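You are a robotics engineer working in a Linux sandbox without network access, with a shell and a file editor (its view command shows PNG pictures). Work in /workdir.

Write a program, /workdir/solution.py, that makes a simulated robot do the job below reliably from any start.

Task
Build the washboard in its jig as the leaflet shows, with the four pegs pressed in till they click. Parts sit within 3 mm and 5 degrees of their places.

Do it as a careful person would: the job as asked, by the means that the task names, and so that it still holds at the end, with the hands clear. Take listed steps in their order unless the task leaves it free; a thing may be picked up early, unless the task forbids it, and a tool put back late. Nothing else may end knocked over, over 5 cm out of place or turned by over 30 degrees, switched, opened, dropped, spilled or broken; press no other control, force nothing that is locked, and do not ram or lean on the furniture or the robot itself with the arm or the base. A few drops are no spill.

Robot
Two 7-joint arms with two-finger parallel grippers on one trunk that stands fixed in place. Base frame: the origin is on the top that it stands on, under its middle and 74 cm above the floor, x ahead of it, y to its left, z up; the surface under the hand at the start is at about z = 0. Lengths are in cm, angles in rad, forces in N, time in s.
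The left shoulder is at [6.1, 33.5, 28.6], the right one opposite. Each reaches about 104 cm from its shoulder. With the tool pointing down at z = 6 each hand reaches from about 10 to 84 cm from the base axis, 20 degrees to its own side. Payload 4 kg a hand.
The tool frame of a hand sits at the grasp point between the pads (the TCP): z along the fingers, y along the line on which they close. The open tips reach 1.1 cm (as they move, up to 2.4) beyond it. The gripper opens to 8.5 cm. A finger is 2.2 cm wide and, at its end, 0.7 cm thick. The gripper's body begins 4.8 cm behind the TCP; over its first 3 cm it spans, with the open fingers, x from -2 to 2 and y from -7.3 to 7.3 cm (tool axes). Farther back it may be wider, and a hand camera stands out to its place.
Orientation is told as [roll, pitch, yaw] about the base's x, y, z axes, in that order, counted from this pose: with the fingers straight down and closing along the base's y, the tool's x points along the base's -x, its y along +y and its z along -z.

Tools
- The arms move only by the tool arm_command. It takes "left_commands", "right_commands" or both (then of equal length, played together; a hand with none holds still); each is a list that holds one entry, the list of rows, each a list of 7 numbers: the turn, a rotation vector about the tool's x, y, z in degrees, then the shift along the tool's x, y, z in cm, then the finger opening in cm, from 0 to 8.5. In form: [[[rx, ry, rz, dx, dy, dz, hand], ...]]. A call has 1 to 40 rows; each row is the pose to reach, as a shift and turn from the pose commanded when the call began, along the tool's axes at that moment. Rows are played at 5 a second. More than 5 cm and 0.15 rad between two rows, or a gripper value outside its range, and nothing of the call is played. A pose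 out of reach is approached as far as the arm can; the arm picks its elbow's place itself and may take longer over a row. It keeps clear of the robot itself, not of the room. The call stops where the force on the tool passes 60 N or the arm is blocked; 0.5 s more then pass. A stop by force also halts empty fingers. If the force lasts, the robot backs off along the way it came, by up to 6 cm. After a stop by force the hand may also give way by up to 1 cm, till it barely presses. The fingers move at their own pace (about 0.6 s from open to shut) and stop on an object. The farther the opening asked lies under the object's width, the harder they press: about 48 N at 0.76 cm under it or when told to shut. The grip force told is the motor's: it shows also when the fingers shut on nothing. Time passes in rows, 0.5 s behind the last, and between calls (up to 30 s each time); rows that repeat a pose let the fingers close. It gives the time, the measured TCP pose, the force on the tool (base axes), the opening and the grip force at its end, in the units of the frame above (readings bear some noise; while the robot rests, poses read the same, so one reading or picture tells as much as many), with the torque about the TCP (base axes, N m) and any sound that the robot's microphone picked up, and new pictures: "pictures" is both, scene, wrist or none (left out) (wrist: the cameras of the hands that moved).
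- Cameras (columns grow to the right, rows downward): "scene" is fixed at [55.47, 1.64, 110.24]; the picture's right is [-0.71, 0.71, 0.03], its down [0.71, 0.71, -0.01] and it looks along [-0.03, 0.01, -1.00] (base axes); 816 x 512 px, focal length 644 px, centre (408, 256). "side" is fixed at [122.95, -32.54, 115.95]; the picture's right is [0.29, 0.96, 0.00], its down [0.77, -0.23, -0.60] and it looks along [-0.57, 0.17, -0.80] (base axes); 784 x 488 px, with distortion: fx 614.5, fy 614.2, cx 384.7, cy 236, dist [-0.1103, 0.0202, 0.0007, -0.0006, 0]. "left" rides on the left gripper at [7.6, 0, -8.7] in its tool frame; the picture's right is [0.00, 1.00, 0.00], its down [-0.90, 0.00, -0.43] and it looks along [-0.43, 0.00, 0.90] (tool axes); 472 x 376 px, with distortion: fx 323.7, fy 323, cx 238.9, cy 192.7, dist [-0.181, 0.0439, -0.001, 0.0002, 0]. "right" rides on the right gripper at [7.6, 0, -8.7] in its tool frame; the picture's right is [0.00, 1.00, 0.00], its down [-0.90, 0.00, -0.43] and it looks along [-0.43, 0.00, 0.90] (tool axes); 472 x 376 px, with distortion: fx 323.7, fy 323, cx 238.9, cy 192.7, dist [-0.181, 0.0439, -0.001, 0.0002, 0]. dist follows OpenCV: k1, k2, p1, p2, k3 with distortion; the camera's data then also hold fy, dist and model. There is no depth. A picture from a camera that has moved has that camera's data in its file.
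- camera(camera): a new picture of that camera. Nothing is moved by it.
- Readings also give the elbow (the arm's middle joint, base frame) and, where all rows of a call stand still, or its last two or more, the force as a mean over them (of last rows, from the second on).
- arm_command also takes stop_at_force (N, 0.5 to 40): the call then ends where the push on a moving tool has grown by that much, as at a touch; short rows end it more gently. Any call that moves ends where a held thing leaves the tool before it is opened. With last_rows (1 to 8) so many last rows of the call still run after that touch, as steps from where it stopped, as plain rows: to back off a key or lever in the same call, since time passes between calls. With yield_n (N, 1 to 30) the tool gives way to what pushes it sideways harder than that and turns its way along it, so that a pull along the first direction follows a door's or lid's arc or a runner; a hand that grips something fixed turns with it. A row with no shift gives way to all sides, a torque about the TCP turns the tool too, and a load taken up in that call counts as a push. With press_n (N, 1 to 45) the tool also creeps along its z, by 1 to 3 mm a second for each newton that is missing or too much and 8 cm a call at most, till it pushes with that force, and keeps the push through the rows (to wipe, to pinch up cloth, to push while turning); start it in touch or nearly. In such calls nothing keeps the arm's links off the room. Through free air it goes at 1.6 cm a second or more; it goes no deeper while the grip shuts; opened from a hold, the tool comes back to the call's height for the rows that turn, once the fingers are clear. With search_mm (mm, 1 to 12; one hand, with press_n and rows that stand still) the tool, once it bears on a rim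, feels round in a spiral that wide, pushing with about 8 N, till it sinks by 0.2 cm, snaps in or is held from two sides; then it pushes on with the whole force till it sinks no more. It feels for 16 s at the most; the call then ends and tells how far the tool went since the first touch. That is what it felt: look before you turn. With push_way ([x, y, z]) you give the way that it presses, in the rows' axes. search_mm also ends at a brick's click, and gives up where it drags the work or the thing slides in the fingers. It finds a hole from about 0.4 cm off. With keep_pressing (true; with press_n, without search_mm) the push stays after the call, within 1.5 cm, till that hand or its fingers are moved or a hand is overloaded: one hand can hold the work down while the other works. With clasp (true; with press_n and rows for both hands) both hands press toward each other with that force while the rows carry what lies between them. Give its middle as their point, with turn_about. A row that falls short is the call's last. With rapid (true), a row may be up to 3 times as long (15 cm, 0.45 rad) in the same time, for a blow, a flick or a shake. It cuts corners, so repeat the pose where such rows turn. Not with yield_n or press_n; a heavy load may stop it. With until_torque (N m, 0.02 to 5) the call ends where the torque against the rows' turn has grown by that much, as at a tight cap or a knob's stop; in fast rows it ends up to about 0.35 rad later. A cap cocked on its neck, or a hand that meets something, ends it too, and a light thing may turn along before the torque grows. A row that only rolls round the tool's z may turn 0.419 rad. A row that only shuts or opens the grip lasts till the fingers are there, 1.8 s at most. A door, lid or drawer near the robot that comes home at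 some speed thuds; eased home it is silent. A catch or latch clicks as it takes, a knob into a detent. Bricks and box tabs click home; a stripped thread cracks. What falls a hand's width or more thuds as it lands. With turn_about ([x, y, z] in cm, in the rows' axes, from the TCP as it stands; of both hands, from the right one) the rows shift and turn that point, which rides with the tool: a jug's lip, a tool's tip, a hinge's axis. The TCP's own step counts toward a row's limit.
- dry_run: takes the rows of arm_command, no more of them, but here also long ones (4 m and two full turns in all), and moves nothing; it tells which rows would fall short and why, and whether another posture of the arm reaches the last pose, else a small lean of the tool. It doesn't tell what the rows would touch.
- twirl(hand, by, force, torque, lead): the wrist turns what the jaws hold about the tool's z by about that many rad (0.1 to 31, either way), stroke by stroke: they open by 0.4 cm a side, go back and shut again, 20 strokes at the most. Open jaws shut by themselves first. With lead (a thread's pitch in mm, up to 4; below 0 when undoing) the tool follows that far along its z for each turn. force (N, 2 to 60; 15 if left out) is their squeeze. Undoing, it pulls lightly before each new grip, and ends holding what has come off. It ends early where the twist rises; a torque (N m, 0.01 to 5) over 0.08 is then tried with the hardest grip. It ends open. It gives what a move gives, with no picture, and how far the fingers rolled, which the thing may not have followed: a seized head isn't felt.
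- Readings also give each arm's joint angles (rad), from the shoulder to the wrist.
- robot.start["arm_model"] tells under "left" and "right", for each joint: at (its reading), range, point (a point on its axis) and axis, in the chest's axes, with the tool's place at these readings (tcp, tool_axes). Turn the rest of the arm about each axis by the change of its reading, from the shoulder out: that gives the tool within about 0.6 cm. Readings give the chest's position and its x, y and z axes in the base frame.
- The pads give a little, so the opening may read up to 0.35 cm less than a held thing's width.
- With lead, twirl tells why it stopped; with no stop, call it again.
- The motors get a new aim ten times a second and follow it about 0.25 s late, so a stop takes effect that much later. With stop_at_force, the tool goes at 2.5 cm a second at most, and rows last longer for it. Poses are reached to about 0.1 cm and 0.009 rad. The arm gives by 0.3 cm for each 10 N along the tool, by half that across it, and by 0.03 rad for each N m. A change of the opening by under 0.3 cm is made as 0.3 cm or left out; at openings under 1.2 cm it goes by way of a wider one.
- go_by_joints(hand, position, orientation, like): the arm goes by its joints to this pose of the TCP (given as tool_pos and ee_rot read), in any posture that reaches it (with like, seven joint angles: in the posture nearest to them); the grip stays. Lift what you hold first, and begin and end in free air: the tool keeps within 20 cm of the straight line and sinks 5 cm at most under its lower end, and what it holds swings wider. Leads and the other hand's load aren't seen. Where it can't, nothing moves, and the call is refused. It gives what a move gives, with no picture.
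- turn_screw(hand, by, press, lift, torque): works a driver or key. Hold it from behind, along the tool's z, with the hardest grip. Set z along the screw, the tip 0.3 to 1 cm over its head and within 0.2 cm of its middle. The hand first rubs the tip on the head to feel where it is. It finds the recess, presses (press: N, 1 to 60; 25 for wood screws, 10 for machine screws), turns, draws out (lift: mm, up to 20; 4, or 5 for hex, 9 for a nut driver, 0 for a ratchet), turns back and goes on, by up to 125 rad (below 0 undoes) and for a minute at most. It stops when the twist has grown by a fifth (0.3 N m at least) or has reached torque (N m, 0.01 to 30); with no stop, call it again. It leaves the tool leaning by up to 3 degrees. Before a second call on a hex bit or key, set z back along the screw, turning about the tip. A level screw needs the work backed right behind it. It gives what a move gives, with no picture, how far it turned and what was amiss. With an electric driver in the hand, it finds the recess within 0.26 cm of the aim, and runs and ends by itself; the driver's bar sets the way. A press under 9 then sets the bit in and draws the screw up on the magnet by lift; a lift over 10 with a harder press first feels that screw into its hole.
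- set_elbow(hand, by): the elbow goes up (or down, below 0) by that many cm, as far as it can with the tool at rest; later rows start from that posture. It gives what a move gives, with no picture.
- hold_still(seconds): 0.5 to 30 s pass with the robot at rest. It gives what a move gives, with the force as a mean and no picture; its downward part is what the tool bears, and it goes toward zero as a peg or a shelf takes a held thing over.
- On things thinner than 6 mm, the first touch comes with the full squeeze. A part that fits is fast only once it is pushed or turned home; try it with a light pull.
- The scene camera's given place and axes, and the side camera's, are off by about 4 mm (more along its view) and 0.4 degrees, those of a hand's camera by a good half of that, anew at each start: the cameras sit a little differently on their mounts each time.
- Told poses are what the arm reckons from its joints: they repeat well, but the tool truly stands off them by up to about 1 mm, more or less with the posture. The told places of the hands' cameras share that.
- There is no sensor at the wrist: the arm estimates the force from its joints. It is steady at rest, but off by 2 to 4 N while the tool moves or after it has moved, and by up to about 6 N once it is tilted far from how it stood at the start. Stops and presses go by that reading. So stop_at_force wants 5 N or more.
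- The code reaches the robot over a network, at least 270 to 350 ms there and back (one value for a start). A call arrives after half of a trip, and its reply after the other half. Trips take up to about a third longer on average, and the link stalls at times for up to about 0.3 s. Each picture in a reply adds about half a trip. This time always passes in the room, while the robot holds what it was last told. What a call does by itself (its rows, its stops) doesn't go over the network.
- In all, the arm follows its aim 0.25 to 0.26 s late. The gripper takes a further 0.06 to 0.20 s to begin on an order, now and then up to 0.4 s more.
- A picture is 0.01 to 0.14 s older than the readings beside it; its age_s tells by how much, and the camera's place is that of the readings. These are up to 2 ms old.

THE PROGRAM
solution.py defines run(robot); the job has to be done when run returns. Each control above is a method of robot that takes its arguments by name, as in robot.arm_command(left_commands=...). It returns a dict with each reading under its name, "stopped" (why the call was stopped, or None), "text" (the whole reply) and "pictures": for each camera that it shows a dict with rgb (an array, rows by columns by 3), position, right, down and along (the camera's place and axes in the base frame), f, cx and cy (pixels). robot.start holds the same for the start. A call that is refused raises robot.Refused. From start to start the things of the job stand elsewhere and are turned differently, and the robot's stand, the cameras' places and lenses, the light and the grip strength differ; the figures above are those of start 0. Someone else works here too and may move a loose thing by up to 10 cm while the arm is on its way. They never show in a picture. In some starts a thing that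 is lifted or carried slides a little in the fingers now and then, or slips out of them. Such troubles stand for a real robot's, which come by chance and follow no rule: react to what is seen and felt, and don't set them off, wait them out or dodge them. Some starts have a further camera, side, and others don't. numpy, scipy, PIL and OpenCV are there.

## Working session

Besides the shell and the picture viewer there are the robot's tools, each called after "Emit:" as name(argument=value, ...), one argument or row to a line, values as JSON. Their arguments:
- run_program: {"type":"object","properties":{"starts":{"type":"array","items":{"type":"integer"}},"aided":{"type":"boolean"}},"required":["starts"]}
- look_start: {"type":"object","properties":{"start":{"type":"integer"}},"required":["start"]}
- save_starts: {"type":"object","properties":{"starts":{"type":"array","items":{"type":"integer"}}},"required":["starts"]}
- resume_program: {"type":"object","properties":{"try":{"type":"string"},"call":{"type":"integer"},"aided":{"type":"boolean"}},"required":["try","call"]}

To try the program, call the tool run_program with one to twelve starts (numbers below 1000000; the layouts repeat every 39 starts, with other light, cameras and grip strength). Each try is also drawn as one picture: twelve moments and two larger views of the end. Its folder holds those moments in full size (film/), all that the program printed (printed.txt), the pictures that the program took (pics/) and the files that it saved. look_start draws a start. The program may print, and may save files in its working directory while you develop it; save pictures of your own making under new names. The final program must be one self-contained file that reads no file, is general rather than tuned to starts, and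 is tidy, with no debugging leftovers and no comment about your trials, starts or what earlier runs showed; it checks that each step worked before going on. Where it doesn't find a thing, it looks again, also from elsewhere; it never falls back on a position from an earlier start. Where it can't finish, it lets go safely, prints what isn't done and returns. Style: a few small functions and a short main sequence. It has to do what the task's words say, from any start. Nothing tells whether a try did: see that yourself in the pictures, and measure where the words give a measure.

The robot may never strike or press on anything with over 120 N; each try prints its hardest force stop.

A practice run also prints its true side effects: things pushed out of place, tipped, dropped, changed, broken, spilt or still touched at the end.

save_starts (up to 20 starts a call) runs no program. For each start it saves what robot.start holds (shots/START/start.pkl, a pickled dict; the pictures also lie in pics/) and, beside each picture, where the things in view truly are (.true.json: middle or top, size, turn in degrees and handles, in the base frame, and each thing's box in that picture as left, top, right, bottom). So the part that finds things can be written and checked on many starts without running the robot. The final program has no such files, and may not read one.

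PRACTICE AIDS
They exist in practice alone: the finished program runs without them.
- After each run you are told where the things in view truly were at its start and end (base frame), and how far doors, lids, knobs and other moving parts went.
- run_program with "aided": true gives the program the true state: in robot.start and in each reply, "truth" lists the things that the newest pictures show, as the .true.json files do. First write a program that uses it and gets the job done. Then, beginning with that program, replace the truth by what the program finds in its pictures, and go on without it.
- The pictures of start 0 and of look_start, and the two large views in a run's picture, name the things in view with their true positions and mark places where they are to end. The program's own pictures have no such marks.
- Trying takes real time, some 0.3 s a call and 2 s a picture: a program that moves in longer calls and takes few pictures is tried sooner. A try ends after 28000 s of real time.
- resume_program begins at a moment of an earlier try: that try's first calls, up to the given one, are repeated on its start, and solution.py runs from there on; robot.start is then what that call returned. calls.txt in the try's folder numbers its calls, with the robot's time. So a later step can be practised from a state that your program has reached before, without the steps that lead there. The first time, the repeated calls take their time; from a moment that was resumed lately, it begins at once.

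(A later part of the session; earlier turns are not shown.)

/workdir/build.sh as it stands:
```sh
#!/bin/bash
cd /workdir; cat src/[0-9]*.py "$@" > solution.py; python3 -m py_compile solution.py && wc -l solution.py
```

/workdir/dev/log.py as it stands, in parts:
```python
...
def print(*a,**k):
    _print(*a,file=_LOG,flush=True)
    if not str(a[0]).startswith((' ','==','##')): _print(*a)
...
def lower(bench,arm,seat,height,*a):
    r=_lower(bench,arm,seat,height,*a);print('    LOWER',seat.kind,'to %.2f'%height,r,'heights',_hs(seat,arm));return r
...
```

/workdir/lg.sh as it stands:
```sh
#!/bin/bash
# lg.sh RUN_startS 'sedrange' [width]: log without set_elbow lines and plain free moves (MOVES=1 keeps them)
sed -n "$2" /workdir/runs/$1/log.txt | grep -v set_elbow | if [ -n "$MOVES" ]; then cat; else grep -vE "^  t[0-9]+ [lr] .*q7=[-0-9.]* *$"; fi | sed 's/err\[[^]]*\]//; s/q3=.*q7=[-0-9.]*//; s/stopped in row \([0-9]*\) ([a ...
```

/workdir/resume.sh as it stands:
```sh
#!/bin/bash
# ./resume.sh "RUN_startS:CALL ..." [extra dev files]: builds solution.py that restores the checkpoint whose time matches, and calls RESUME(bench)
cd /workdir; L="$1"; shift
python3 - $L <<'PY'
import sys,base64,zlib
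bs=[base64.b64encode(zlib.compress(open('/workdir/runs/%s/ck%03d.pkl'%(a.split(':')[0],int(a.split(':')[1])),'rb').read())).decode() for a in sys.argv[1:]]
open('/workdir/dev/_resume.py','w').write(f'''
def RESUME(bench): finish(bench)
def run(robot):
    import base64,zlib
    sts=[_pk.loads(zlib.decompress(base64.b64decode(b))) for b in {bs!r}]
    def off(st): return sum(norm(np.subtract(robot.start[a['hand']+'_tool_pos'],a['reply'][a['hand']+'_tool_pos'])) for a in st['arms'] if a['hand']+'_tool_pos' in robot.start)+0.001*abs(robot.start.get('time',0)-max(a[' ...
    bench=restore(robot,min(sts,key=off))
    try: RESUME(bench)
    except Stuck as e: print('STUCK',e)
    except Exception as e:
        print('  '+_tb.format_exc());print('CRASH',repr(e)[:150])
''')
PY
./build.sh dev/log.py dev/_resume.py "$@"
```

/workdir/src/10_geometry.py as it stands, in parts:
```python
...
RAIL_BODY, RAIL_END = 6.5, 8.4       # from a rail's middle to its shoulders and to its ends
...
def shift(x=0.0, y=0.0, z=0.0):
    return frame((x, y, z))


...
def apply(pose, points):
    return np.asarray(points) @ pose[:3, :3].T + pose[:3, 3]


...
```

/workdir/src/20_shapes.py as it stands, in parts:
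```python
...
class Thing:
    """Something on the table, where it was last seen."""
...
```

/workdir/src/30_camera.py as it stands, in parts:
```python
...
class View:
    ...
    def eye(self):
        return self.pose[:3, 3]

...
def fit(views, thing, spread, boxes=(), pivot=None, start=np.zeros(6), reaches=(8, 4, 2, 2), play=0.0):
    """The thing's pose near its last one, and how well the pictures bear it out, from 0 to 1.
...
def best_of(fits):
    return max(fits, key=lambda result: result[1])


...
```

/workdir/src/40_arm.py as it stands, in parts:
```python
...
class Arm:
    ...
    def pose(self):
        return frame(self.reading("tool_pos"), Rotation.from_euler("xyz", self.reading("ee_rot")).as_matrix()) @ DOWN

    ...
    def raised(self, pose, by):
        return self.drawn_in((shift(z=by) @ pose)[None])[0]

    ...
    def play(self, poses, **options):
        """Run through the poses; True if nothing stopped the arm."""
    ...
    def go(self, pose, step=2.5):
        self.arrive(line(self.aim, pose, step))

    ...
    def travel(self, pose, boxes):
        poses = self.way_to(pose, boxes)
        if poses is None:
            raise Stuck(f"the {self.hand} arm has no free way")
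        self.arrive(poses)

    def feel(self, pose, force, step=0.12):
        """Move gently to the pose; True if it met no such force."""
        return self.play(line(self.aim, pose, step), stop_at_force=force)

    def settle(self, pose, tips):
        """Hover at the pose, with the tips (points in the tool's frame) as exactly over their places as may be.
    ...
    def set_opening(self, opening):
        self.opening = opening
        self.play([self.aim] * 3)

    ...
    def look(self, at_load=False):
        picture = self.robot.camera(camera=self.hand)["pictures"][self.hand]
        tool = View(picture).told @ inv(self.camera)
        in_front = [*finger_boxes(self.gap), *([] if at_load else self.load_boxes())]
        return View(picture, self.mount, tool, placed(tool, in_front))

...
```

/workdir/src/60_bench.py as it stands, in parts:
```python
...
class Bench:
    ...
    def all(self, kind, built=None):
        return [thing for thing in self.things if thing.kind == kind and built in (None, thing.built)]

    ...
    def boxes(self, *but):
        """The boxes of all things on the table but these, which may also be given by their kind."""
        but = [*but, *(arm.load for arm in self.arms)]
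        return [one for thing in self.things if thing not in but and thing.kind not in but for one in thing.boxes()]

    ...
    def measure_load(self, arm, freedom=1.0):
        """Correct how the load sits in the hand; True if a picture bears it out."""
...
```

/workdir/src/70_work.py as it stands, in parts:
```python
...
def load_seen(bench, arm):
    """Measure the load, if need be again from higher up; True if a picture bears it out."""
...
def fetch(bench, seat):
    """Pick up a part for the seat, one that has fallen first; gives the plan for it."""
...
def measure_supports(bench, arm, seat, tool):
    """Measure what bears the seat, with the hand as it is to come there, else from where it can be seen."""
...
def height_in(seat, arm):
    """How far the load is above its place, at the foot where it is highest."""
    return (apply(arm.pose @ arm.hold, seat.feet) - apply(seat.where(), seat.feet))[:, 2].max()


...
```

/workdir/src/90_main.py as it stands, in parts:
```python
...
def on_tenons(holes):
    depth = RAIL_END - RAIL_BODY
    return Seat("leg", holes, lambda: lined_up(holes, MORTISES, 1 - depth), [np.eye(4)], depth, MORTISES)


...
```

View /workdir/runs/026_start56/film.png

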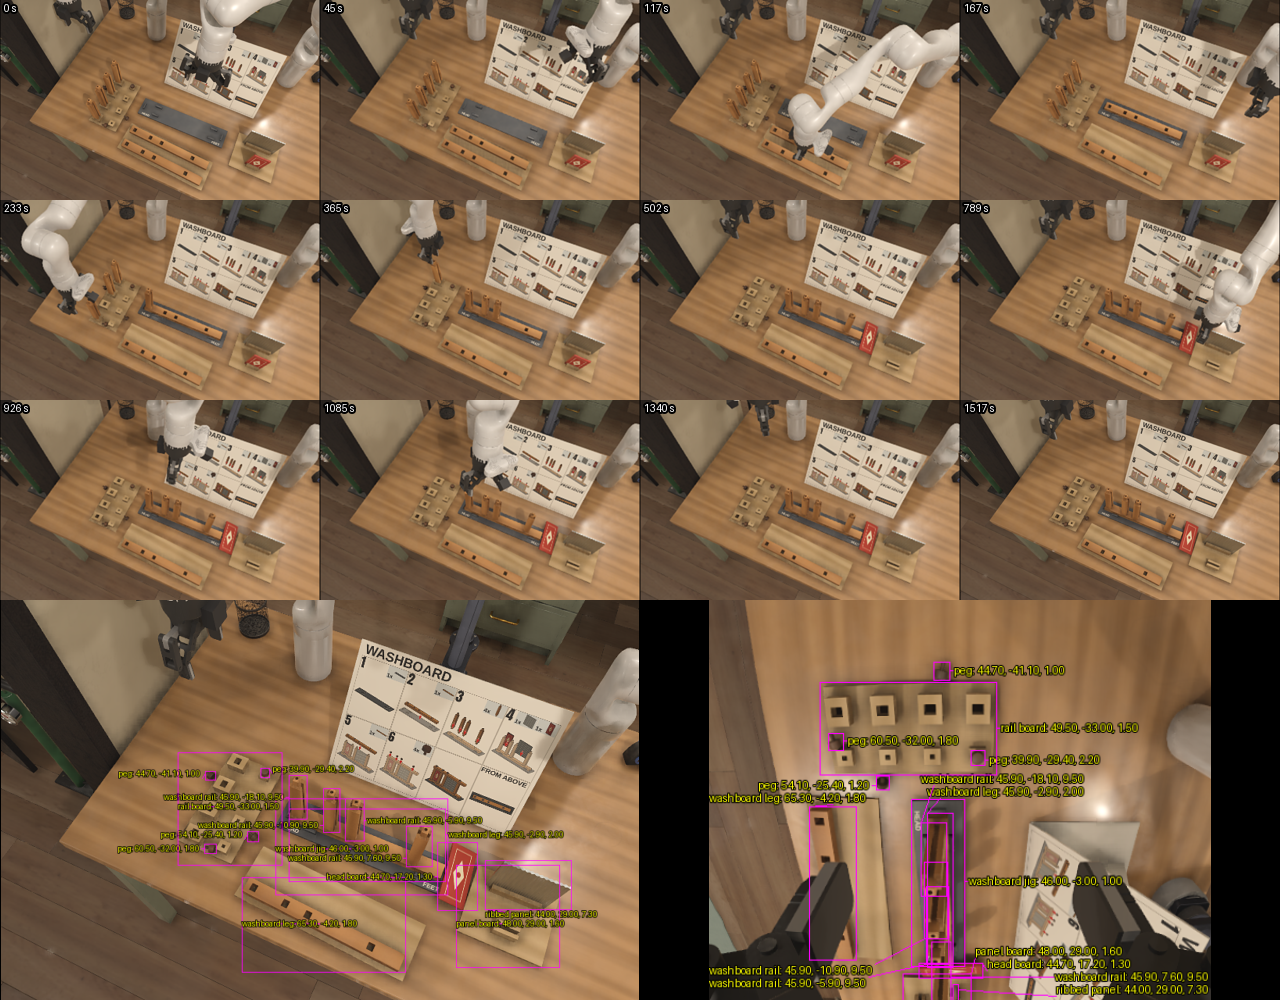

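```bash
cd /workdir; L=$(grep -n "#### put_in head" runs/026_start51/log.txt | head -1 | cut -d: -f1); ./lg.sh 026_start51 "$((L-4)),$((L+95))p" | head -64
```

```text
 fit#66 rail sup 0.82 -> [46.10 7.41 9.53 | 0.1 0.0 89.9] delta [-0.04 -0.05 0.03 | 0.1 -0.1 0.1]
== checkpoint 296 ['rail']
#### put_in head board
 fit#67 head board BEST sup 0.91 -> [52.27 29.51 7.28 | 1.5 1.5 95.1] delta [-0.07 0.06 0.01 | 0.0 -0.0 -0.0]
 PICK head board left slant 0 w1.8 [52.27 29.51 7.28 | 1.5 1.5 95.1] [52.45 29.51 12.71 | lean -0.0 1.9 yaw 95.1]
 fit#68 head board sup 0.86 -> [52.26 29.55 7.28 | 1.5 1.5 95.3] delta [-0.01 0.05 0.00 | 0.0 0.0 0.2]
 t600 l n18 [52.43 29.54 12.71 | lean -0.3 1.8 yaw 95.4] F[-1.0, 0.0, -0.9] gap 1.80/0 {sf10} 
 fit#69 head board INHAND sup 0.76 -> [52.20 29.52 7.23 | 1.4 1.3 95.3] delta [0.03 0.00 0.00 | -0.0 0.0 -0.1]
 t604 l n8 [52.45 29.59 16.76 | lean -0.3 1.6 yaw 95.5] F[0.5, 0.8, -2.2] gap 0.61/40 {sf30} 
 fit#70 head board INHAND sup 1.00 -> [52.20 29.49 10.39 | 1.6 1.3 95.2] delta [-0.12 0.02 -0.84 | 0.1 -0.1 -0.1]
 fit#71 rail sup 0.73 -> [45.97 -18.28 9.50 | -0.0 -0.0 90.0] delta [-0.13 -0.12 0.00 | 0.0 -0.0 0.1]
 fit#72 rail sup 0.77 -> [46.04 -11.08 9.50 | -0.0 -0.0 89.7] delta [-0.02 0.02 -0.00 | -0.0 0.0 0.1]
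 fit#73 head board INHAND sup 0.79 -> [40.96 -12.88 27.36 | 0.3 -0.0 88.1] delta [-0.01 -0.00 0.03 | -0.1 -0.0 0.0]
 fit#74 head board INHAND sup 0.87 -> [43.48 -11.70 26.83 | 0.3 -0.1 89.4] delta [-0.00 -0.00 0.01 | 0.0 0.0 -0.0]
 settled miss [-0. 0.02 -0.01 0. 0.02 -0.01] feet [ 45.96 -18.22 18.14 46.05 -11.11 18.14]
 t631 l n29 [46.04 -14.63 28.10 | lean -0.3 0.0 yaw 89.5] F[-0.3, 1.0, -1.0] gap 0.61/40 {sf8} 
 fit#75 head board INHAND sup 0.78 -> [45.97 -14.80 21.80 | -0.1 0.1 89.3] delta [-0.03 0.00 0.03 | -0.0 0.2 -0.0]
 LOWER head board to 12.40 True heights [12.42 12.41]
 t642 l n42 [46.04 -14.70 15.85 | lean -0.2 0.0 yaw 89.5] F[-0.7, 1.3, 4.2] gap 0.61/39 {sf18} 
 fit#76 head board INHAND sup 1.00 -> [46.03 -15.50 9.93 | -3.9 4.1 89.3] delta [-0.27 -0.06 0.33 | 0.2 5.1 0.1]
 LOWER head board to 0.00 False heights [0.87 0.23]
 t648 l n24 [46.17 -14.70 15.83 | lean -0.6 -0.1 yaw 89.5] F[-2.6, 4.2, 17.9] gap 0.61/39 {'press_n': 18 
 fit#77 head board INHAND sup 1.00 -> [46.18 -15.51 9.94 | -4.0 4.2 89.3] delta [0.03 0.00 0.00 | -0.0 -0.3 0.0]
 EASE head board False heights [0.86 0.21]
 settled miss [ 0.02 -0.03 0.06 0.01 -0.03 0.04] feet [ 45.99 -18.26 18.21 46.06 -11.16 18.19]
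 t662 l n30 [45.84 -14.35 30.52 | lean 4.5 -0.3 yaw 89.6] F[-0.6, -0.5, -0.4] gap 0.61/40 {sf8} TOUCH 8
 fit#78 head board INHAND sup 0.91 -> [45.82 -14.54 24.51 | 0.5 -0.6 89.3] delta [0.07 0.04 -0.07 | 0.1 -0.9 -0.2]
 LOWER head board to 12.40 False heights [15.03 15.12]
 fit#79 rail sup 0.79 -> [45.94 -18.27 9.50 | -0.0 -0.0 90.8] delta [0.01 0.02 -0.00 | -0.0 -0.0 0.7]
 fit#80 rail sup 0.80 -> [46.01 -11.02 9.50 | -0.0 -0.0 89.9] delta [0.06 0.03 0.00 | -0.0 0.0 0.2]
 fit#81 head board INHAND sup 0.83 -> [40.23 -11.95 27.32 | 0.4 -0.3 89.2] delta [0.06 0.01 -0.05 | 0.0 -0.4 -0.0]
 fit#82 head board INHAND sup 0.82 -> [42.86 -10.62 26.78 | 0.4 -0.1 89.6] delta [0.07 -0.00 -0.05 | -0.2 -0.4 0.0]
 settled miss [0.04 0.07 0. 0.05 0.07 0.02] feet [ 45.98 -18.13 18.15 46.06 -11.03 18.17]
 t691 l n29 [45.92 -14.53 30.54 | lean 3.2 -0.1 yaw 89.7] F[0.4, 0.9, 0.0] gap 0.61/40 {sf8} TOUCH 8
 fit#83 head board INHAND sup 0.83 -> [45.88 -14.54 24.39 | 0.6 -0.7 89.4] delta [0.08 0.00 -0.06 | -0.1 -0.6 -0.0]
 LOWER head board to 12.40 False heights [14.87 14.98]
 settled miss [-0.03 -0.01 0.05 -0.03 -0.01 -0.02] feet [ 45.81 -18.21 18.2 46.08 -11.11 18.13]
 t704 l n30 [45.92 -14.45 30.59 | lean 1.9 -0.1 yaw 88.1] F[-0.7, 0.0, -0.5] gap 0.61/40 {sf8} TOUCH 9
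 fit#84 head board INHAND sup 0.83 -> [45.85 -14.53 24.39 | -0.1 0.2 87.8] delta [0.04 0.00 -0.03 | -0.0 -0.3 -0.0]
 LOWER head board to 12.40 False heights [14.96 14.94]
 settled miss [0.05 0.01 0.05 0.05 0.01 0.04] feet [ 46.09 -18.18 18.2 45.96 -11.08 18.19]
 t718 l n30 [45.98 -14.64 30.61 | lean 2.1 0.2 yaw 91.5] F[-0.7, 0.5, 1.3] gap 0.61/39 {sf8} TOUCH 9
```

```bash
cd /workdir; python3 showfit.py 0.8 0 026/51:71+72 026/51:74 026/51:75 026/51:76 026/51:77 026/51:78 026/51:81 2>&1 | tail; L=$(grep -n "#### put_in head" runs/026_start51/log.txt | head -1 | cut -d: -f1); MOVES=1 ./lg.sh 026_start51 "$((L+30)),$((L+52))p"
```

```text
 fit#73 head board INHAND sup 0.79 -> [40.96 -12.88 27.36 | 0.3 -0.0 88.1] delta [-0.01 -0.00 0.03 | -0.1 -0.0 0.0]
 t621 l n5 [43.54 -11.56 33.12 | lean -0.2 0.1 yaw 89.6] F[-0.2, -1.0, -0.6] gap 0.61/39 
 fit#74 head board INHAND sup 0.87 -> [43.48 -11.70 26.83 | 0.3 -0.1 89.4] delta [-0.00 -0.00 0.01 | 0.0 0.0 -0.0]
 t624 l n5 [46.00 -14.58 30.86 | lean -0.4 0.0 yaw 89.5] F[-0.7, 0.4, -0.6] gap 0.61/40 
 settled miss [-0. 0.02 -0.01 0. 0.02 -0.01] feet [ 45.96 -18.22 18.14 46.05 -11.11 18.14]
 t631 l n29 [46.04 -14.63 28.10 | lean -0.3 0.0 yaw 89.5] F[-0.3, 1.0, -1.0] gap 0.61/40 {sf8} 
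 fit#75 head board INHAND sup 0.78 -> [45.97 -14.80 21.80 | -0.1 0.1 89.3] delta [-0.03 0.00 0.03 | -0.0 0.2 -0.0]
 LOWER head board to 12.40 True heights [12.42 12.41]
 t642 l n42 [46.04 -14.70 15.85 | lean -0.2 0.0 yaw 89.5] F[-0.7, 1.3, 4.2] gap 0.61/39 {sf18} 
 fit#76 head board INHAND sup 1.00 -> [46.03 -15.50 9.93 | -3.9 4.1 89.3] delta [-0.27 -0.06 0.33 | 0.2 5.1 0.1]
 LOWER head board to 0.00 False heights [0.87 0.23]
 t648 l n24 [46.17 -14.70 15.83 | lean -0.6 -0.1 yaw 89.5] F[-2.6, 4.2, 17.9] gap 0.61/39 {'press_n': 18 
 fit#77 head board INHAND sup 1.00 -> [46.18 -15.51 9.94 | -4.0 4.2 89.3] delta [0.03 0.00 0.00 | -0.0 -0.3 0.0]
 EASE head board False heights [0.86 0.21]
 t653 l n16 [46.01 -14.67 29.25 | lean -0.3 0.0 yaw 89.5] F[-0.6, -0.4, -1.8] gap 0.61/39 
 t654 l n3 [46.01 -14.41 30.59 | lean 4.7 -0.3 yaw 89.5] F[0.6, 0.1, -0.8] gap 0.61/39 
 t656 l n3 [45.91 -14.45 30.59 | lean 4.5 -0.3 yaw 89.5] F[-0.5, -0.8, -1.5] gap 0.61/39 
 t657 l n3 [45.91 -14.46 30.60 | lean 4.4 -0.4 yaw 89.6] F[-1.5, 0.5, -1.6] gap 0.61/40 
 t658 l n3 [45.91 -14.36 30.58 | lean 4.4 -0.4 yaw 89.5] F[-1.5, -0.5, 0.4] gap 0.61/40 
 t660 l n3 [45.91 -14.42 30.57 | lean 4.4 -0.4 yaw 89.6] F[-0.2, 0.0, -1.3] gap 0.61/39 
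 settled miss [ 0.02 -0.03 0.06 0.01 -0.03 0.04] feet [ 45.99 -18.26 18.21 46.06 -11.16 18.19]
 t662 l n30 [45.84 -14.35 30.52 | lean 4.5 -0.3 yaw 89.6] F[-0.6, -0.5, -0.4] gap 0.61/40 {sf8} TOUCH 8
 fit#78 head board INHAND sup 0.91 -> [45.82 -14.54 24.51 | 0.5 -0.6 89.3] delta [0.07 0.04 -0.07 | 0.1 -0.9 -0.2]
```

View /workdir/v/a.png

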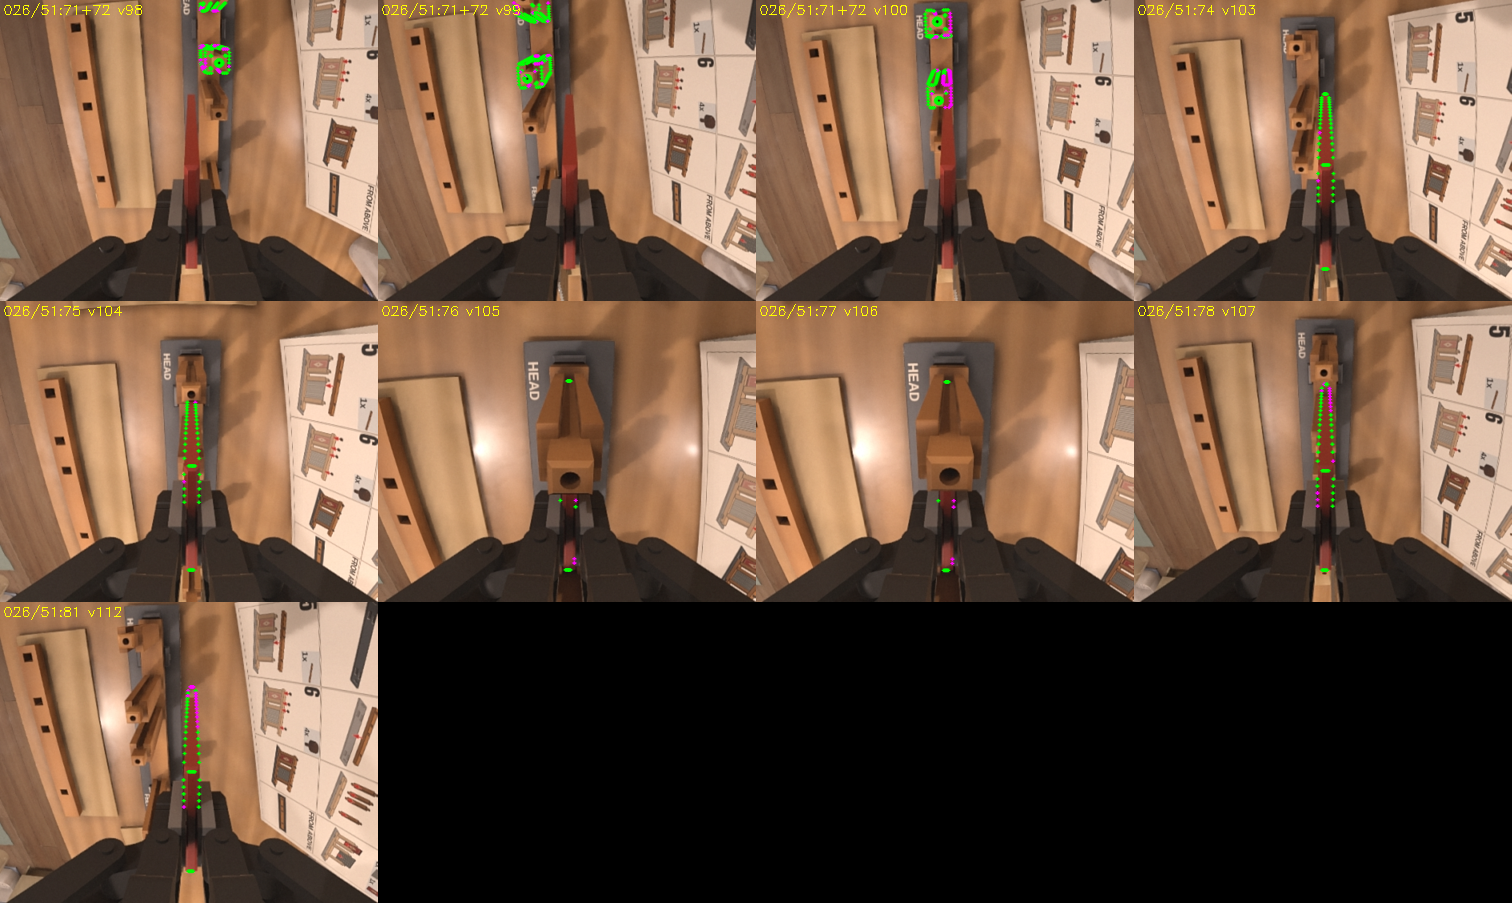

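```bash
cd /workdir; ./lg.sh 026_start59 "150,1100p" 150 | grep -vE "fit#[0-9]+ (jig|leaflet|head board|ribbed|.* tray|leg )|mount|checkpoint|settled|press_n|sf(8|18)\}|FOUND (jig|leaf|head|ribb|.* tray)" | awk '/INHAND/ {n++; if (n>14 && n<44) next} {print}' | head -120
```

```text
 fit#30 rail sup 0.75 -> [58.89 -34.88 9.56 | 0.0 -0.1 92.8] delta [-0.07 0.03 -0.00 | -0.2 0.2 -0.1]
 fit#31 rail sup 0.88 -> [46.17 -35.59 9.40 | -0.1 -0.0 92.7] delta [-0.02 0.06 0.00 | -0.0 0.2 -1.5]
 fit#32 rail sup 0.87 -> [39.82 -35.91 9.40 | -0.0 -0.1 92.4] delta [0.02 0.02 0.00 | 0.0 0.1 -0.7]
#### put_in rail
 fit#37 rail BEST sup 0.82 -> [58.88 -34.87 9.55 | -0.1 0.1 92.7] delta [0.01 0.00 -0.01 | 0.1 0.2 -0.1]
 PICK rail right slant 0 w3.6 [58.88 -34.87 9.55 | -0.1 0.1 92.7] [58.88 -34.86 14.68 | lean -0.1 0.0 yaw -87.3]
 fit#38 rail sup 0.85 -> [58.91 -34.82 9.55 | -0.1 0.1 93.0] delta [0.02 0.04 -0.00 | 0.0 0.0 0.3]
 t330 r n18 [58.87 -34.84 14.65 | lean -0.4 0.2 yaw -87.1] F[-0.8, 1.4, 2.0] gap 3.60/0 {sf10} 
 fit#39 rail INHAND sup 0.74 -> [58.93 -34.80 9.55 | 0.1 0.4 93.0] delta [-0.06 -0.00 -0.03 | -0.6 -0.1 0.1]
 t334 r n8 [58.90 -34.86 18.70 | lean -0.4 -0.3 yaw -87.1] F[-1.6, 0.9, 0.5] gap 2.40/38 {sf30} 
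 fit#40 rail INHAND sup 0.85 -> [58.96 -34.84 13.55 | 0.1 0.2 92.9] delta [0.04 -0.00 -0.04 | 0.1 0.1 -0.0]
 t337 r n9 [58.10 -32.97 21.58 | lean 0.0 0.1 yaw -101.8] F[0.5, -0.5, 1.6] gap 0.00/31 stopped in row 5 (right hand): the held thing left the tool; t
the rail slipped out of the hand
#### survey
 fit#46 rail sup 0.84 -> [46.18 -35.61 9.40 | -0.1 -0.1 92.2] delta [-0.01 -0.01 0.00 | -0.1 -0.0 -0.4]
 fit#47 rail sup 0.83 -> [39.83 -35.93 9.40 | -0.0 -0.1 92.2] delta [-0.02 -0.01 0.00 | -0.0 0.0 -0.3]
 FOUND rail fallen [46.15 -34.39 6.79 | 1.3 -0.4 -13.2] axis [-0.01 -0.02 1. ] score/odds [(2.46, 1.0)]
#### put_in rail
 fit#52 rail BEST sup 0.88 -> [46.22 -35.56 6.44 | 0.2 -0.2 92.7] delta [0.33 -1.13 -0.32 | -0.5 1.2 105.9]
 fit#53 rail BEST sup 0.81 -> [46.20 -35.58 9.41 | 0.3 -0.1 92.9] delta [0.02 -0.02 0.01 | 0.2 -0.3 0.7]
 fit#54 rail BEST sup 0.91 -> [39.75 -35.88 9.40 | -0.1 -0.0 92.8] delta [0.06 0.08 -0.00 | -0.0 0.1 0.6]
 PICK rail right slant 0 w3.6 [39.75 -35.88 9.40 | -0.1 -0.0 92.8] [39.74 -35.87 14.53 | lean -0.1 -0.1 yaw 92.8]
 fit#55 rail sup 0.86 -> [39.74 -35.86 9.40 | -0.1 -0.0 92.9] delta [-0.01 0.02 0.00 | -0.0 -0.0 0.1]
 t491 r n18 [39.76 -35.89 14.55 | lean -0.0 0.1 yaw 92.8] F[-0.2, 0.6, 2.0] gap 3.64/0 {sf10} 
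 fit#56 rail INHAND sup 0.88 -> [39.71 -35.83 9.41 | -0.3 -0.1 92.8] delta [0.07 -0.00 0.00 | -0.3 0.0 0.0]
 t495 r n8 [39.75 -35.84 18.58 | lean 0.0 0.0 yaw 92.8] F[0.2, 0.8, 0.6] gap 2.40/38 {sf30} 
 fit#57 rail INHAND sup 0.84 -> [39.75 -35.81 13.48 | -0.4 -0.1 92.8] delta [-0.02 0.00 0.02 | -0.0 0.1 -0.0]
 fit#59 rail INHAND sup 0.62 -> [49.22 -11.69 16.44 | 0.1 -0.0 97.0] delta [-0.03 -0.00 0.01 | 0.1 -0.2 0.0]
 fit#60 rail INHAND sup 0.61 -> [45.16 -12.06 13.89 | -0.1 0.1 97.0] delta [0.03 0.00 -0.03 | -0.0 0.1 0.0]
 fit#61 rail INHAND sup 0.57 -> [45.11 -12.11 10.90 | -0.0 -0.0 97.3] delta [0.00 0.00 -0.01 | 0.0 0.0 0.0]
 LOWER rail to 1.40 True heights [1.37]
 fit#62 rail INHAND sup 0.67 -> [45.17 -12.05 9.53 | -0.1 0.2 97.3] delta [-0.01 -0.00 0.01 | 0.1 0.1 -0.0]
 LOWER rail to 0.00 True heights [0.01]
 fit#63 rail sup 0.92 -> [45.20 -12.09 9.56 | -0.2 -0.0 97.2] delta [-0.06 -0.01 0.07 | -0.1 0.1 0.1]
#### put_in rail
 fit#64 rail BEST sup 0.24 -> [46.08 -35.56 6.27 | -0.4 0.0 96.3] delta [0.00 0.14 -0.18 | -0.2 0.5 3.5]
the rail is not where it was
#### survey
 fit#70 rail sup 0.83 -> [46.17 -35.59 9.41 | 0.1 -0.1 92.1] delta [-0.01 0.04 0.00 | -0.1 0.1 -0.8]
 NOTFOUND rail 1 
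 fit#80 rail sup 0.84 -> [46.18 -35.60 9.41 | 0.0 -0.1 92.3] delta [-0.01 -0.01 0.00 | -0.1 0.0 0.2]
 FOUND rail fallen [59.36 -44.17 2.29 | -62.9 62.7 78.3] axis [-0.05 0.98 0.17] score/odds [(2.72, 1.0)]
#### put_in rail
 fit#85 rail BEST sup 0.82 -> [59.36 -44.16 2.30 | -63.9 61.0 76.3] delta [-0.00 -0.01 0.01 | 0.0 -0.1 -2.5]
 PICK rail right slant 45 w3.6 [59.36 -44.16 2.30 | -63.9 61.0 76.3] [59.19 -40.88 3.89 | lean -35.2 -1.6 yaw -86.8]
 fit#86 rail sup 0.28 -> [59.43 -44.09 2.30 | -63.9 61.0 76.3] delta [0.06 0.07 0.00 | -0.0 -0.0 -0.0]
 t747 r n18 [59.26 -40.80 3.89 | lean -35.4 -1.7 yaw -86.8] F[-0.8, -0.5, 0.9] gap 3.64/0 {sf10} 
 fit#87 rail INHAND sup 0.62 -> [59.38 -43.80 3.01 | -73.0 69.8 70.2] delta [-0.26 -0.07 0.21 | 0.1 -12.2 -0.4]
 t752 r n9 [59.31 -40.77 7.98 | lean -35.4 -1.6 yaw -86.8] F[0.4, -1.1, 0.9] gap 2.40/39 {sf30} 
 fit#88 rail INHAND sup 0.30 -> [59.53 -44.08 6.67 | -65.7 62.6 75.1] delta [0.23 0.07 -0.03 | 0.0 9.8 0.3]
 fit#89 rail INHAND sup 0.30 -> [59.38 -44.12 8.54 | -65.1 62.8 74.7] delta [0.23 0.02 -0.04 | 0.0 9.9 -0.4]
 fit#90 rail INHAND sup 0.29 -> [59.48 -44.06 10.59 | -65.1 62.6 74.9] delta [0.23 0.04 -0.06 | 0.0 10.2 -0.2]
the rail did not come up with the hand
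#### survey
 fit#96 rail sup 0.86 -> [46.18 -35.60 9.41 | -0.1 0.0 92.3] delta [-0.00 0.01 0.00 | 0.0 0.1 0.0]
 fit#101 rail sup 0.31 -> [59.34 -43.72 2.82 | -67.9 67.2 70.4] delta [0.19 0.02 0.14 | 2.3 -4.6 -0.4]
 NOTFOUND rail 1 
 fit#107 rail sup 0.83 -> [46.18 -35.61 9.41 | -0.1 -0.1 92.9] delta [-0.01 -0.01 0.00 | -0.1 -0.0 0.6]
 NOTFOUND rail 1 
 fit#117 rail sup 0.89 -> [46.19 -35.59 9.41 | -0.1 -0.1 92.9] delta [0.03 -0.01 0.00 | 0.0 0.0 0.0]
 NOTFOUND rail 1 
#### put_in rail
 fit#122 rail BEST sup 0.89 -> [46.12 -35.57 9.41 | -0.2 -0.0 92.6] delta [0.02 0.07 -0.00 | -0.0 0.1 -0.3]
 PICK rail right slant 0 w3.6 [46.12 -35.57 9.41 | -0.2 -0.0 92.6] [46.11 -35.56 14.54 | lean -0.1 -0.1 yaw 92.6]
 fit#123 rail sup 0.98 -> [46.12 -35.58 9.41 | -0.2 -0.0 92.7] delta [-0.00 -0.02 0.00 | -0.0 -0.0 0.1]
 t1072 r n18 [46.11 -35.59 14.53 | lean -0.2 -0.3 yaw 92.5] F[1.8, 0.2, 2.1] gap 3.60/0 {sf10} 
 fit#124 rail INHAND sup 0.92 -> [46.09 -35.53 9.43 | -0.4 -0.1 92.6] delta [0.11 -0.01 0.00 | -0.1 0.0 0.0]
 t1077 r n8 [46.11 -35.56 18.61 | lean -0.2 -0.3 yaw 92.5] F[1.4, -0.3, 1.1] gap 2.40/39 {sf30} 
 fit#125 rail INHAND sup 0.84 -> [46.12 -35.57 13.48 | -0.5 -0.0 92.5] delta [-0.01 -0.00 0.02 | -0.0 0.1 -0.0]
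 LOWER rail to 1.40 True heights [1.28]
 LOWER rail to 0.00 True heights [0.07]
 fit#131 rail sup 0.81 -> [44.66 -7.08 9.53 | 0.0 0.0 97.7] delta [-0.04 -0.08 0.03 | 0.0 -0.0 0.5]
#### put_in rail
there is no rail that a hand can take to its place
#### survey
 FOUND rail fallen [45.46 -21.84 13.19 | 1.3 -1.1 106.5] axis [ 0.01 -0.03 1. ] score/odds [(2.8, 1.0)]
#### put_in rail
 fit#141 rail BEST sup 0.22 -> [45.35 -21.33 14.67 | -5.0 6.9 144.5] delta [0.56 -0.04 1.47 | 2.6 7.6 38.2]
the rail is not where it was
#### survey
 NOTFOUND rail 1 
 FOUND rail fallen [59.46 -44.20 2.29 | -63.2 62.1 77.5] axis [-0.05 0.98 0.17] score/odds [(2.72, 1.0)]
#### put_in rail
 fit#160 rail BEST sup 0.84 -> [59.44 -44.20 2.29 | -63.8 61.1 76.2] delta [0.01 0.02 -0.00 | 0.1 0.0 -1.6]
 PICK rail right slant 45 w3.6 [59.44 -44.20 2.29 | -63.8 61.1 76.2] [59.28 -40.92 3.88 | lean -35.2 -1.5 yaw 93.0]
 fit#161 rail sup 0.63 -> [59.43 -44.11 2.29 | -63.9 61.0 76.3] delta [-0.01 0.09 0.00 | -0.0 -0.0 0.2]
 t1431 r n18 [59.28 -40.84 3.86 | lean -35.4 -1.4 yaw 93.2] F[-0.9, -2.7, 1.5] gap 3.64/0 {sf10} 
 t1436 r n8 [59.28 -40.87 7.94 | lean -35.4 -1.4 yaw 93.2] F[-2.1, -2.8, -0.5] gap 2.40/39 {sf30} 
 SETDOWN rail [57.64 -4.55 9.19 | 0.0 -0.0 94.5]
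 t1450 r n10 [57.75 -5.58 12.71 | lean 44.9 3.7 yaw 94.4] F[-0.8, 3.6, 1.0] gap 2.40/38 {sf6} TOUCH 10
 fit#165 rail BEST sup 0.43 -> [57.62 -4.59 9.23 | -0.1 -0.0 94.5] delta [0.00 0.05 -0.06 | -0.1 0.2 0.0]
 PICK rail left slant 0 w3.6 [57.62 -4.59 9.23 | -0.1 -0.0 94.5] [57.61 -4.59 14.37 | lean -0.1 -0.1 yaw 94.5]
 fit#166 rail sup 0.55 -> [57.69 -4.67 9.23 | -0.1 -0.0 94.4] delta [0.08 -0.08 -0.00 | 0.0 0.0 -0.2]
 t1492 l n18 [57.58 -4.70 14.36 | lean 0.0 -0.1 yaw 94.1] F[0.3, 1.1, 2.0] gap 3.64/0 {sf10} 
 t1497 l n8 [57.58 -4.73 18.42 | lean 0.0 -0.1 yaw 94.1] F[0.7, 1.0, 0.7] gap 2.40/39 {sf30} 
 LOWER rail to 1.40 True heights [1.39]
 LOWER rail to 0.00 False heights [0.43]
 EASE rail False heights [0.46]
 LOWER rail to 1.40 True heights [1.32]
 LOWER rail to 0.00 False heights [0.53]
 EASE rail False heights [1.3]
 LOWER rail to 1.40 True heights [1.55]
 LOWER rail to 0.00 False heights [1.48]
 EASE rail False heights [1.36]
 LOWER rail to 1.40 True heights [1.41]
 LOWER rail to 0.00 False heights [1.29]
 EASE rail False heights [1.25]
 LOWER rail to 1.40 True heights [1.26]
 LOWER rail to 0.00 False heights [1.17]
 EASE rail False heights [1.03]
 LOWER rail to 1.40 True heights [1.21]
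 fit#191 rail INHAND sup 0.44 -> [43.02 6.23 10.81 | 2.6 -1.6 97.4] delta [-0.22 -0.01 0.29 | 0.3 -2.6 -0.0]
 LOWER rail to 0.00 False heights [1.33]
 fit#192 rail INHAND sup 0.43 -> [43.06 6.15 10.79 | 3.2 -2.1 97.3] delta [0.02 -0.00 -0.00 | 0.0 -0.7 -0.0]
 EASE rail False heights [1.3]
 fit#193 rail INHAND sup 0.38 -> [43.04 6.40 10.80 | -0.1 -0.1 97.1] delta [0.06 -0.00 -0.03 | 0.0 -0.3 0.0]
 LOWER rail to 1.40 True heights [1.28]
 fit#194 rail INHAND sup 0.46 -> [43.00 6.49 10.76 | 1.1 -0.7 97.1] delta [0.05 -0.00 -0.03 | 0.1 -1.0 0.0]
 LOWER rail to 0.00 False heights [1.25]
 fit#195 rail INHAND sup 0.42 -> [43.08 6.43 10.67 | 1.7 -1.0 97.1] delta [0.03 -0.00 -0.05 | 0.1 -0.7 0.0]
```

```bash
cd /workdir; python3 showfit.py 0.8 0 026/59:85@1 026/59:86 026/59:87 026/59:88 026/59:165@0 026/59:166 026/59:170 026/59:172 026/59:174 026/59:176 026/59:178 026/59:191 2>&1 | tail; grep -E "fit#1(6[5-9]|7[0-9]|8[0-3]) " runs/026_start59/log.txt | sed 's/views \[[^]]*\]//; s/  */ /g'| cut -c1-150
```

```text
 fit#165 rail BEST sup 0.43 -> [57.62 -4.59 9.23 | -0.1 -0.0 94.5] delta [0.00 0.05 -0.06 | -0.1 0.2 0.0]
 fit#166 rail sup 0.55 -> [57.69 -4.67 9.23 | -0.1 -0.0 94.4] delta [0.08 -0.08 -0.00 | 0.0 0.0 -0.2]
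 fit#167 rail INHAND sup 0.29 -> [57.59 -4.64 9.20 | -0.3 -0.2 94.1] delta [0.11 -0.01 -0.04 | -0.3 -0.0 0.0]
 fit#168 rail INHAND sup 0.40 -> [57.62 -4.63 13.64 | -1.6 0.6 94.2] delta [0.09 0.02 0.42 | -0.2 1.3 0.0]
 fit#169 leg sup 0.93 -> [44.25 -4.15 2.00 | -0.0 -0.0 97.1] delta [-0.12 -0.04 -0.00 | -0.0 0.0 -0.2]
 fit#170 rail INHAND sup 0.53 -> [38.90 5.84 16.26 | -0.1 0.5 97.3] delta [0.06 0.01 -0.07 | 0.0 0.2 -0.0]
 fit#171 rail INHAND sup 0.53 -> [43.00 6.19 13.92 | 0.1 -0.1 97.2] delta [-0.01 -0.00 0.01 | 0.0 -0.1 -0.0]
 fit#172 rail INHAND sup 0.45 -> [43.00 6.13 10.85 | -0.0 -0.1 97.1] delta [-0.06 -0.01 0.06 | 0.1 -0.1 -0.0]
 fit#173 rail INHAND sup 0.57 -> [43.01 6.14 9.91 | -0.1 -0.1 97.1] delta [0.03 0.01 -0.04 | 0.0 0.1 0.0]
 fit#174 rail INHAND sup 0.33 -> [43.05 6.11 9.95 | -0.1 -0.2 97.1] delta [-0.03 -0.01 0.04 | 0.1 -0.1 -0.0]
 fit#175 rail INHAND sup 0.51 -> [42.99 6.19 10.84 | 0.1 0.3 96.9] delta [-0.03 -0.00 0.05 | 0.1 -0.1 0.0]
 fit#176 rail INHAND sup 0.41 -> [43.02 6.15 10.03 | 0.3 0.2 96.8] delta [-0.03 -0.00 0.04 | 0.0 -0.1 0.0]
 fit#177 rail INHAND sup 0.51 -> [43.07 6.18 10.77 | -3.9 4.0 97.0] delta [0.29 -0.01 0.76 | 0.2 4.9 0.1]
 fit#178 leg sup 0.90 -> [44.23 -4.03 2.00 | -0.0 -0.0 97.1] delta [0.12 -0.00 -0.00 | -0.0 0.0 0.0]
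 fit#179 rail INHAND sup 0.63 -> [39.00 5.79 16.35 | 0.8 -1.1 96.9] delta [0.03 0.01 -0.06 | -0.2 -1.1 -0.1]
 fit#180 rail INHAND sup 0.56 -> [42.98 6.33 13.92 | 0.0 -0.1 97.1] delta [-0.02 -0.01 0.03 | -0.0 -0.1 -0.0]
 fit#181 rail INHAND sup 0.47 -> [42.94 6.33 11.07 | 0.8 -0.3 97.3] delta [-0.21 -0.00 -1.66 | 0.6 -1.4 0.1]
 fit#182 rail INHAND sup 0.43 -> [42.99 6.34 10.97 | 0.8 -0.3 97.3] delta [0.05 0.00 -0.08 | -0.0 -0.0 -0.0]
 fit#183 rail INHAND sup 0.42 -> [43.03 6.08 10.87 | 0.9 -0.3 97.2] delta [-0.04 0.00 -0.06 | 0.1 -0.5 -0.0]
```

View /workdir/v/a.png

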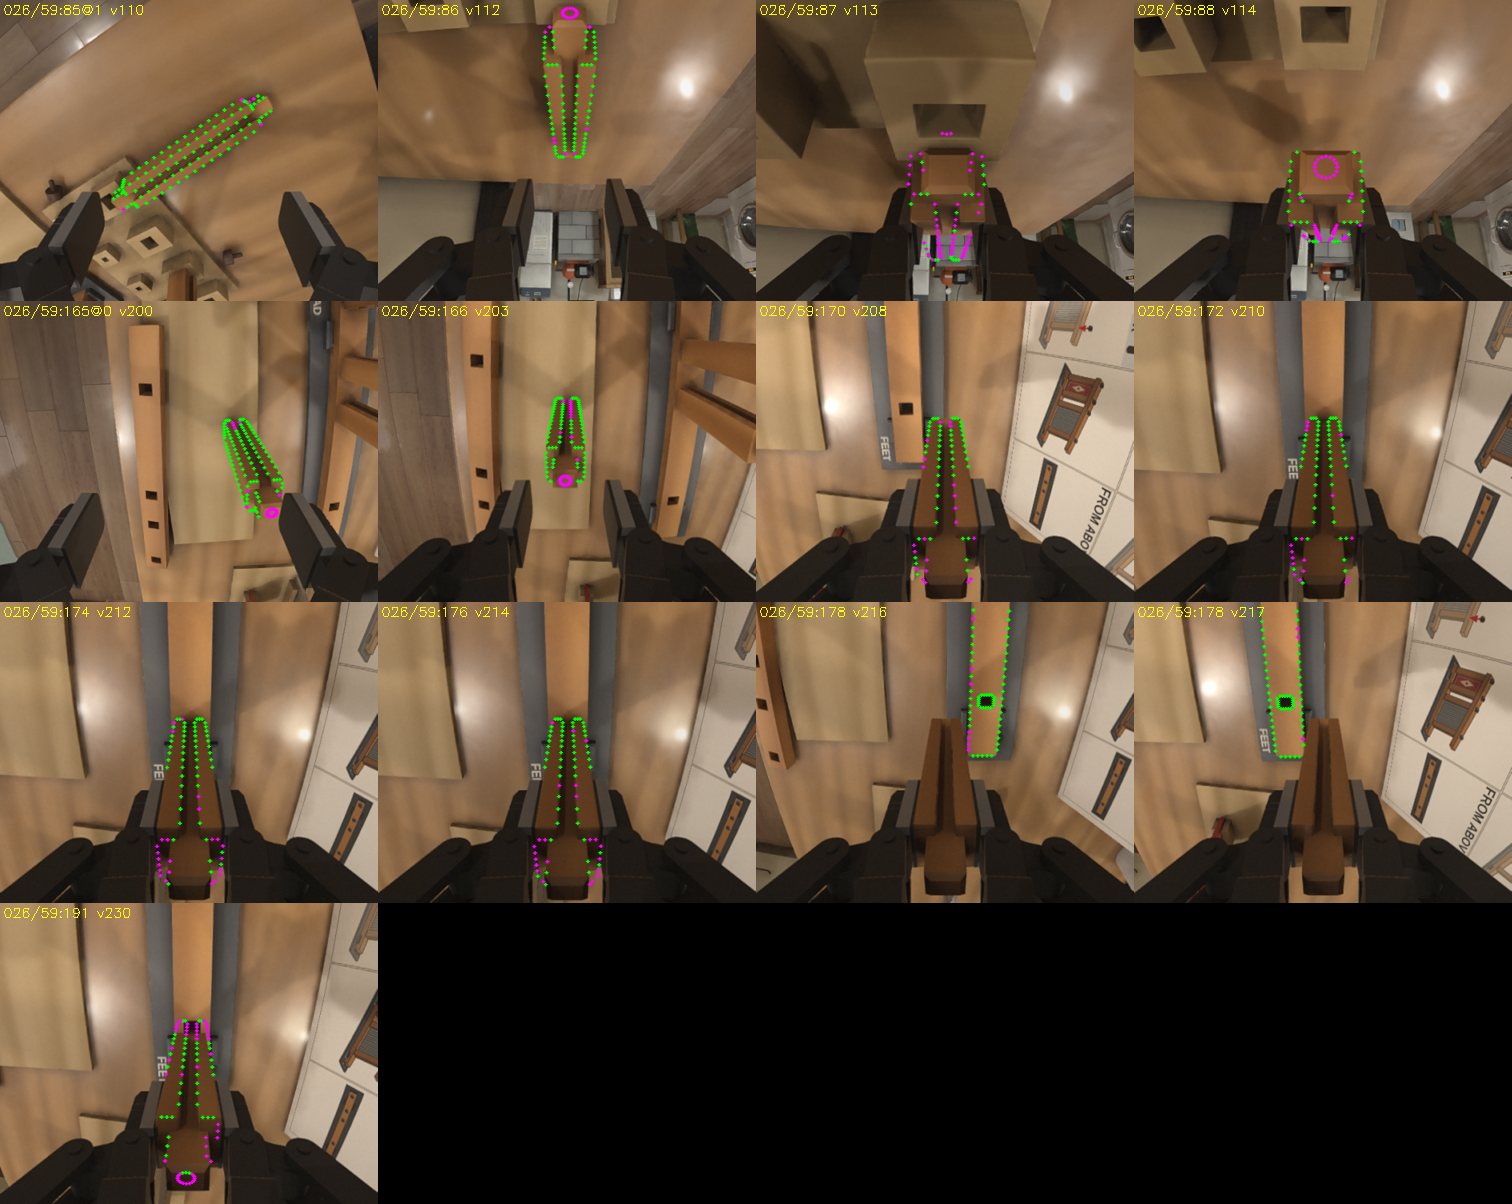

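```bash
cd /workdir
grep -n -A1 "checkpoint" runs/026_start44/log.txt | grep -B1 "put_in leg" | cut -c1-80
cat > dev/exp_leg.py <<'E'

def RESUME(bench):
    leg0=bench.all('leg',True)[0]
    rails=sorted(bench.all("rail"), key=lambda rail: (inv(leg0.pose) @ rail.pose)[0, 3])
    holes=[Thing("hole", rail.pose @ shift(z=RAIL_END)) for rail in rails]
    seat=on_tenons(holes);choice=fetch(bench,seat);arm=choice.arm;leg=arm.load
    tool=lambda h,peck=np.eye(4):shift(z=h)@seat.where()@peck@inv(arm.hold)
    measure_supports(bench,arm,seat,tool(0));bench.measure_load(arm);bench.travel(arm,arm.raised(tool(seat.depth),2.5));load_seen(bench,arm)
    def hs(): return (apply(leg.pose,seat.feet)-apply(seat.where(),seat.feet))[:,2]
    def drop():
        arm.load=None;arm.set_opening(4.4);v=arm.look()
        leg.pose=best_of([fit([v],Thing('leg',shift(z=z)@seat.where()),(0.3,0.3,0.3,0.03,0.02,0.01),bench.boxes(leg)) for z in (0,0.45)])[0]
        return hs()
    def regrip():
        arm.feel(leg.pose@choice.grasp,8,0.3);arm.set_opening(0);arm.load=leg;arm.hold=inv(arm.pose)@leg.pose;bench.measure_load(arm)
    for k in range(TRIALS):
      for name in NAMES:
        arm.settle(tool(seat.depth+0.25),apply(arm.hold,seat.feet))
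        if not lower(bench,arm,seat,1.4,8,0.1): out='no entry %s'%hs()
        elif name=='release':
            ok=lower(bench,arm,seat,0,10,0.3);out='%s %s'%(ok,hs())
            if not ok: out+=' released %s'%drop();regrip()
        elif name=='drop': out='%s'%drop();regrip()
        elif name=='fast':
            arm.play([tool(-0.1)]);bench.measure_load(arm);out='%s'%hs()
        elif name=='hard':
            ok=lower(bench,arm,seat,0,10,0.3);out='%s %s'%(ok,hs())
            if not ok: arm.play([arm.aim]*10,press_n=40);bench.measure_load(arm);out+=' pressed %s'%hs()
        print(name,out)
        arm.go(shift(z=seat.depth+0.8-height_in(seat,arm))@arm.aim,step=1);bench.measure_load(arm)
TRIALS=5;NAMES=['release','drop','fast','hard']
E
```

```text
45:== checkpoint 37 []
46-#### put_in leg
--
105:== checkpoint 85 []
106-#### put_in leg
--
410:== checkpoint 378 ['ribbed panel']
411-#### put_in leg
--
880:== checkpoint 775 ['ribbed panel']
881-#### put_in leg
```

```bash
cd /workdir; ./resume.sh "026_start44:378" dev/exp_leg.py
```

```text
1838 solution.py
```

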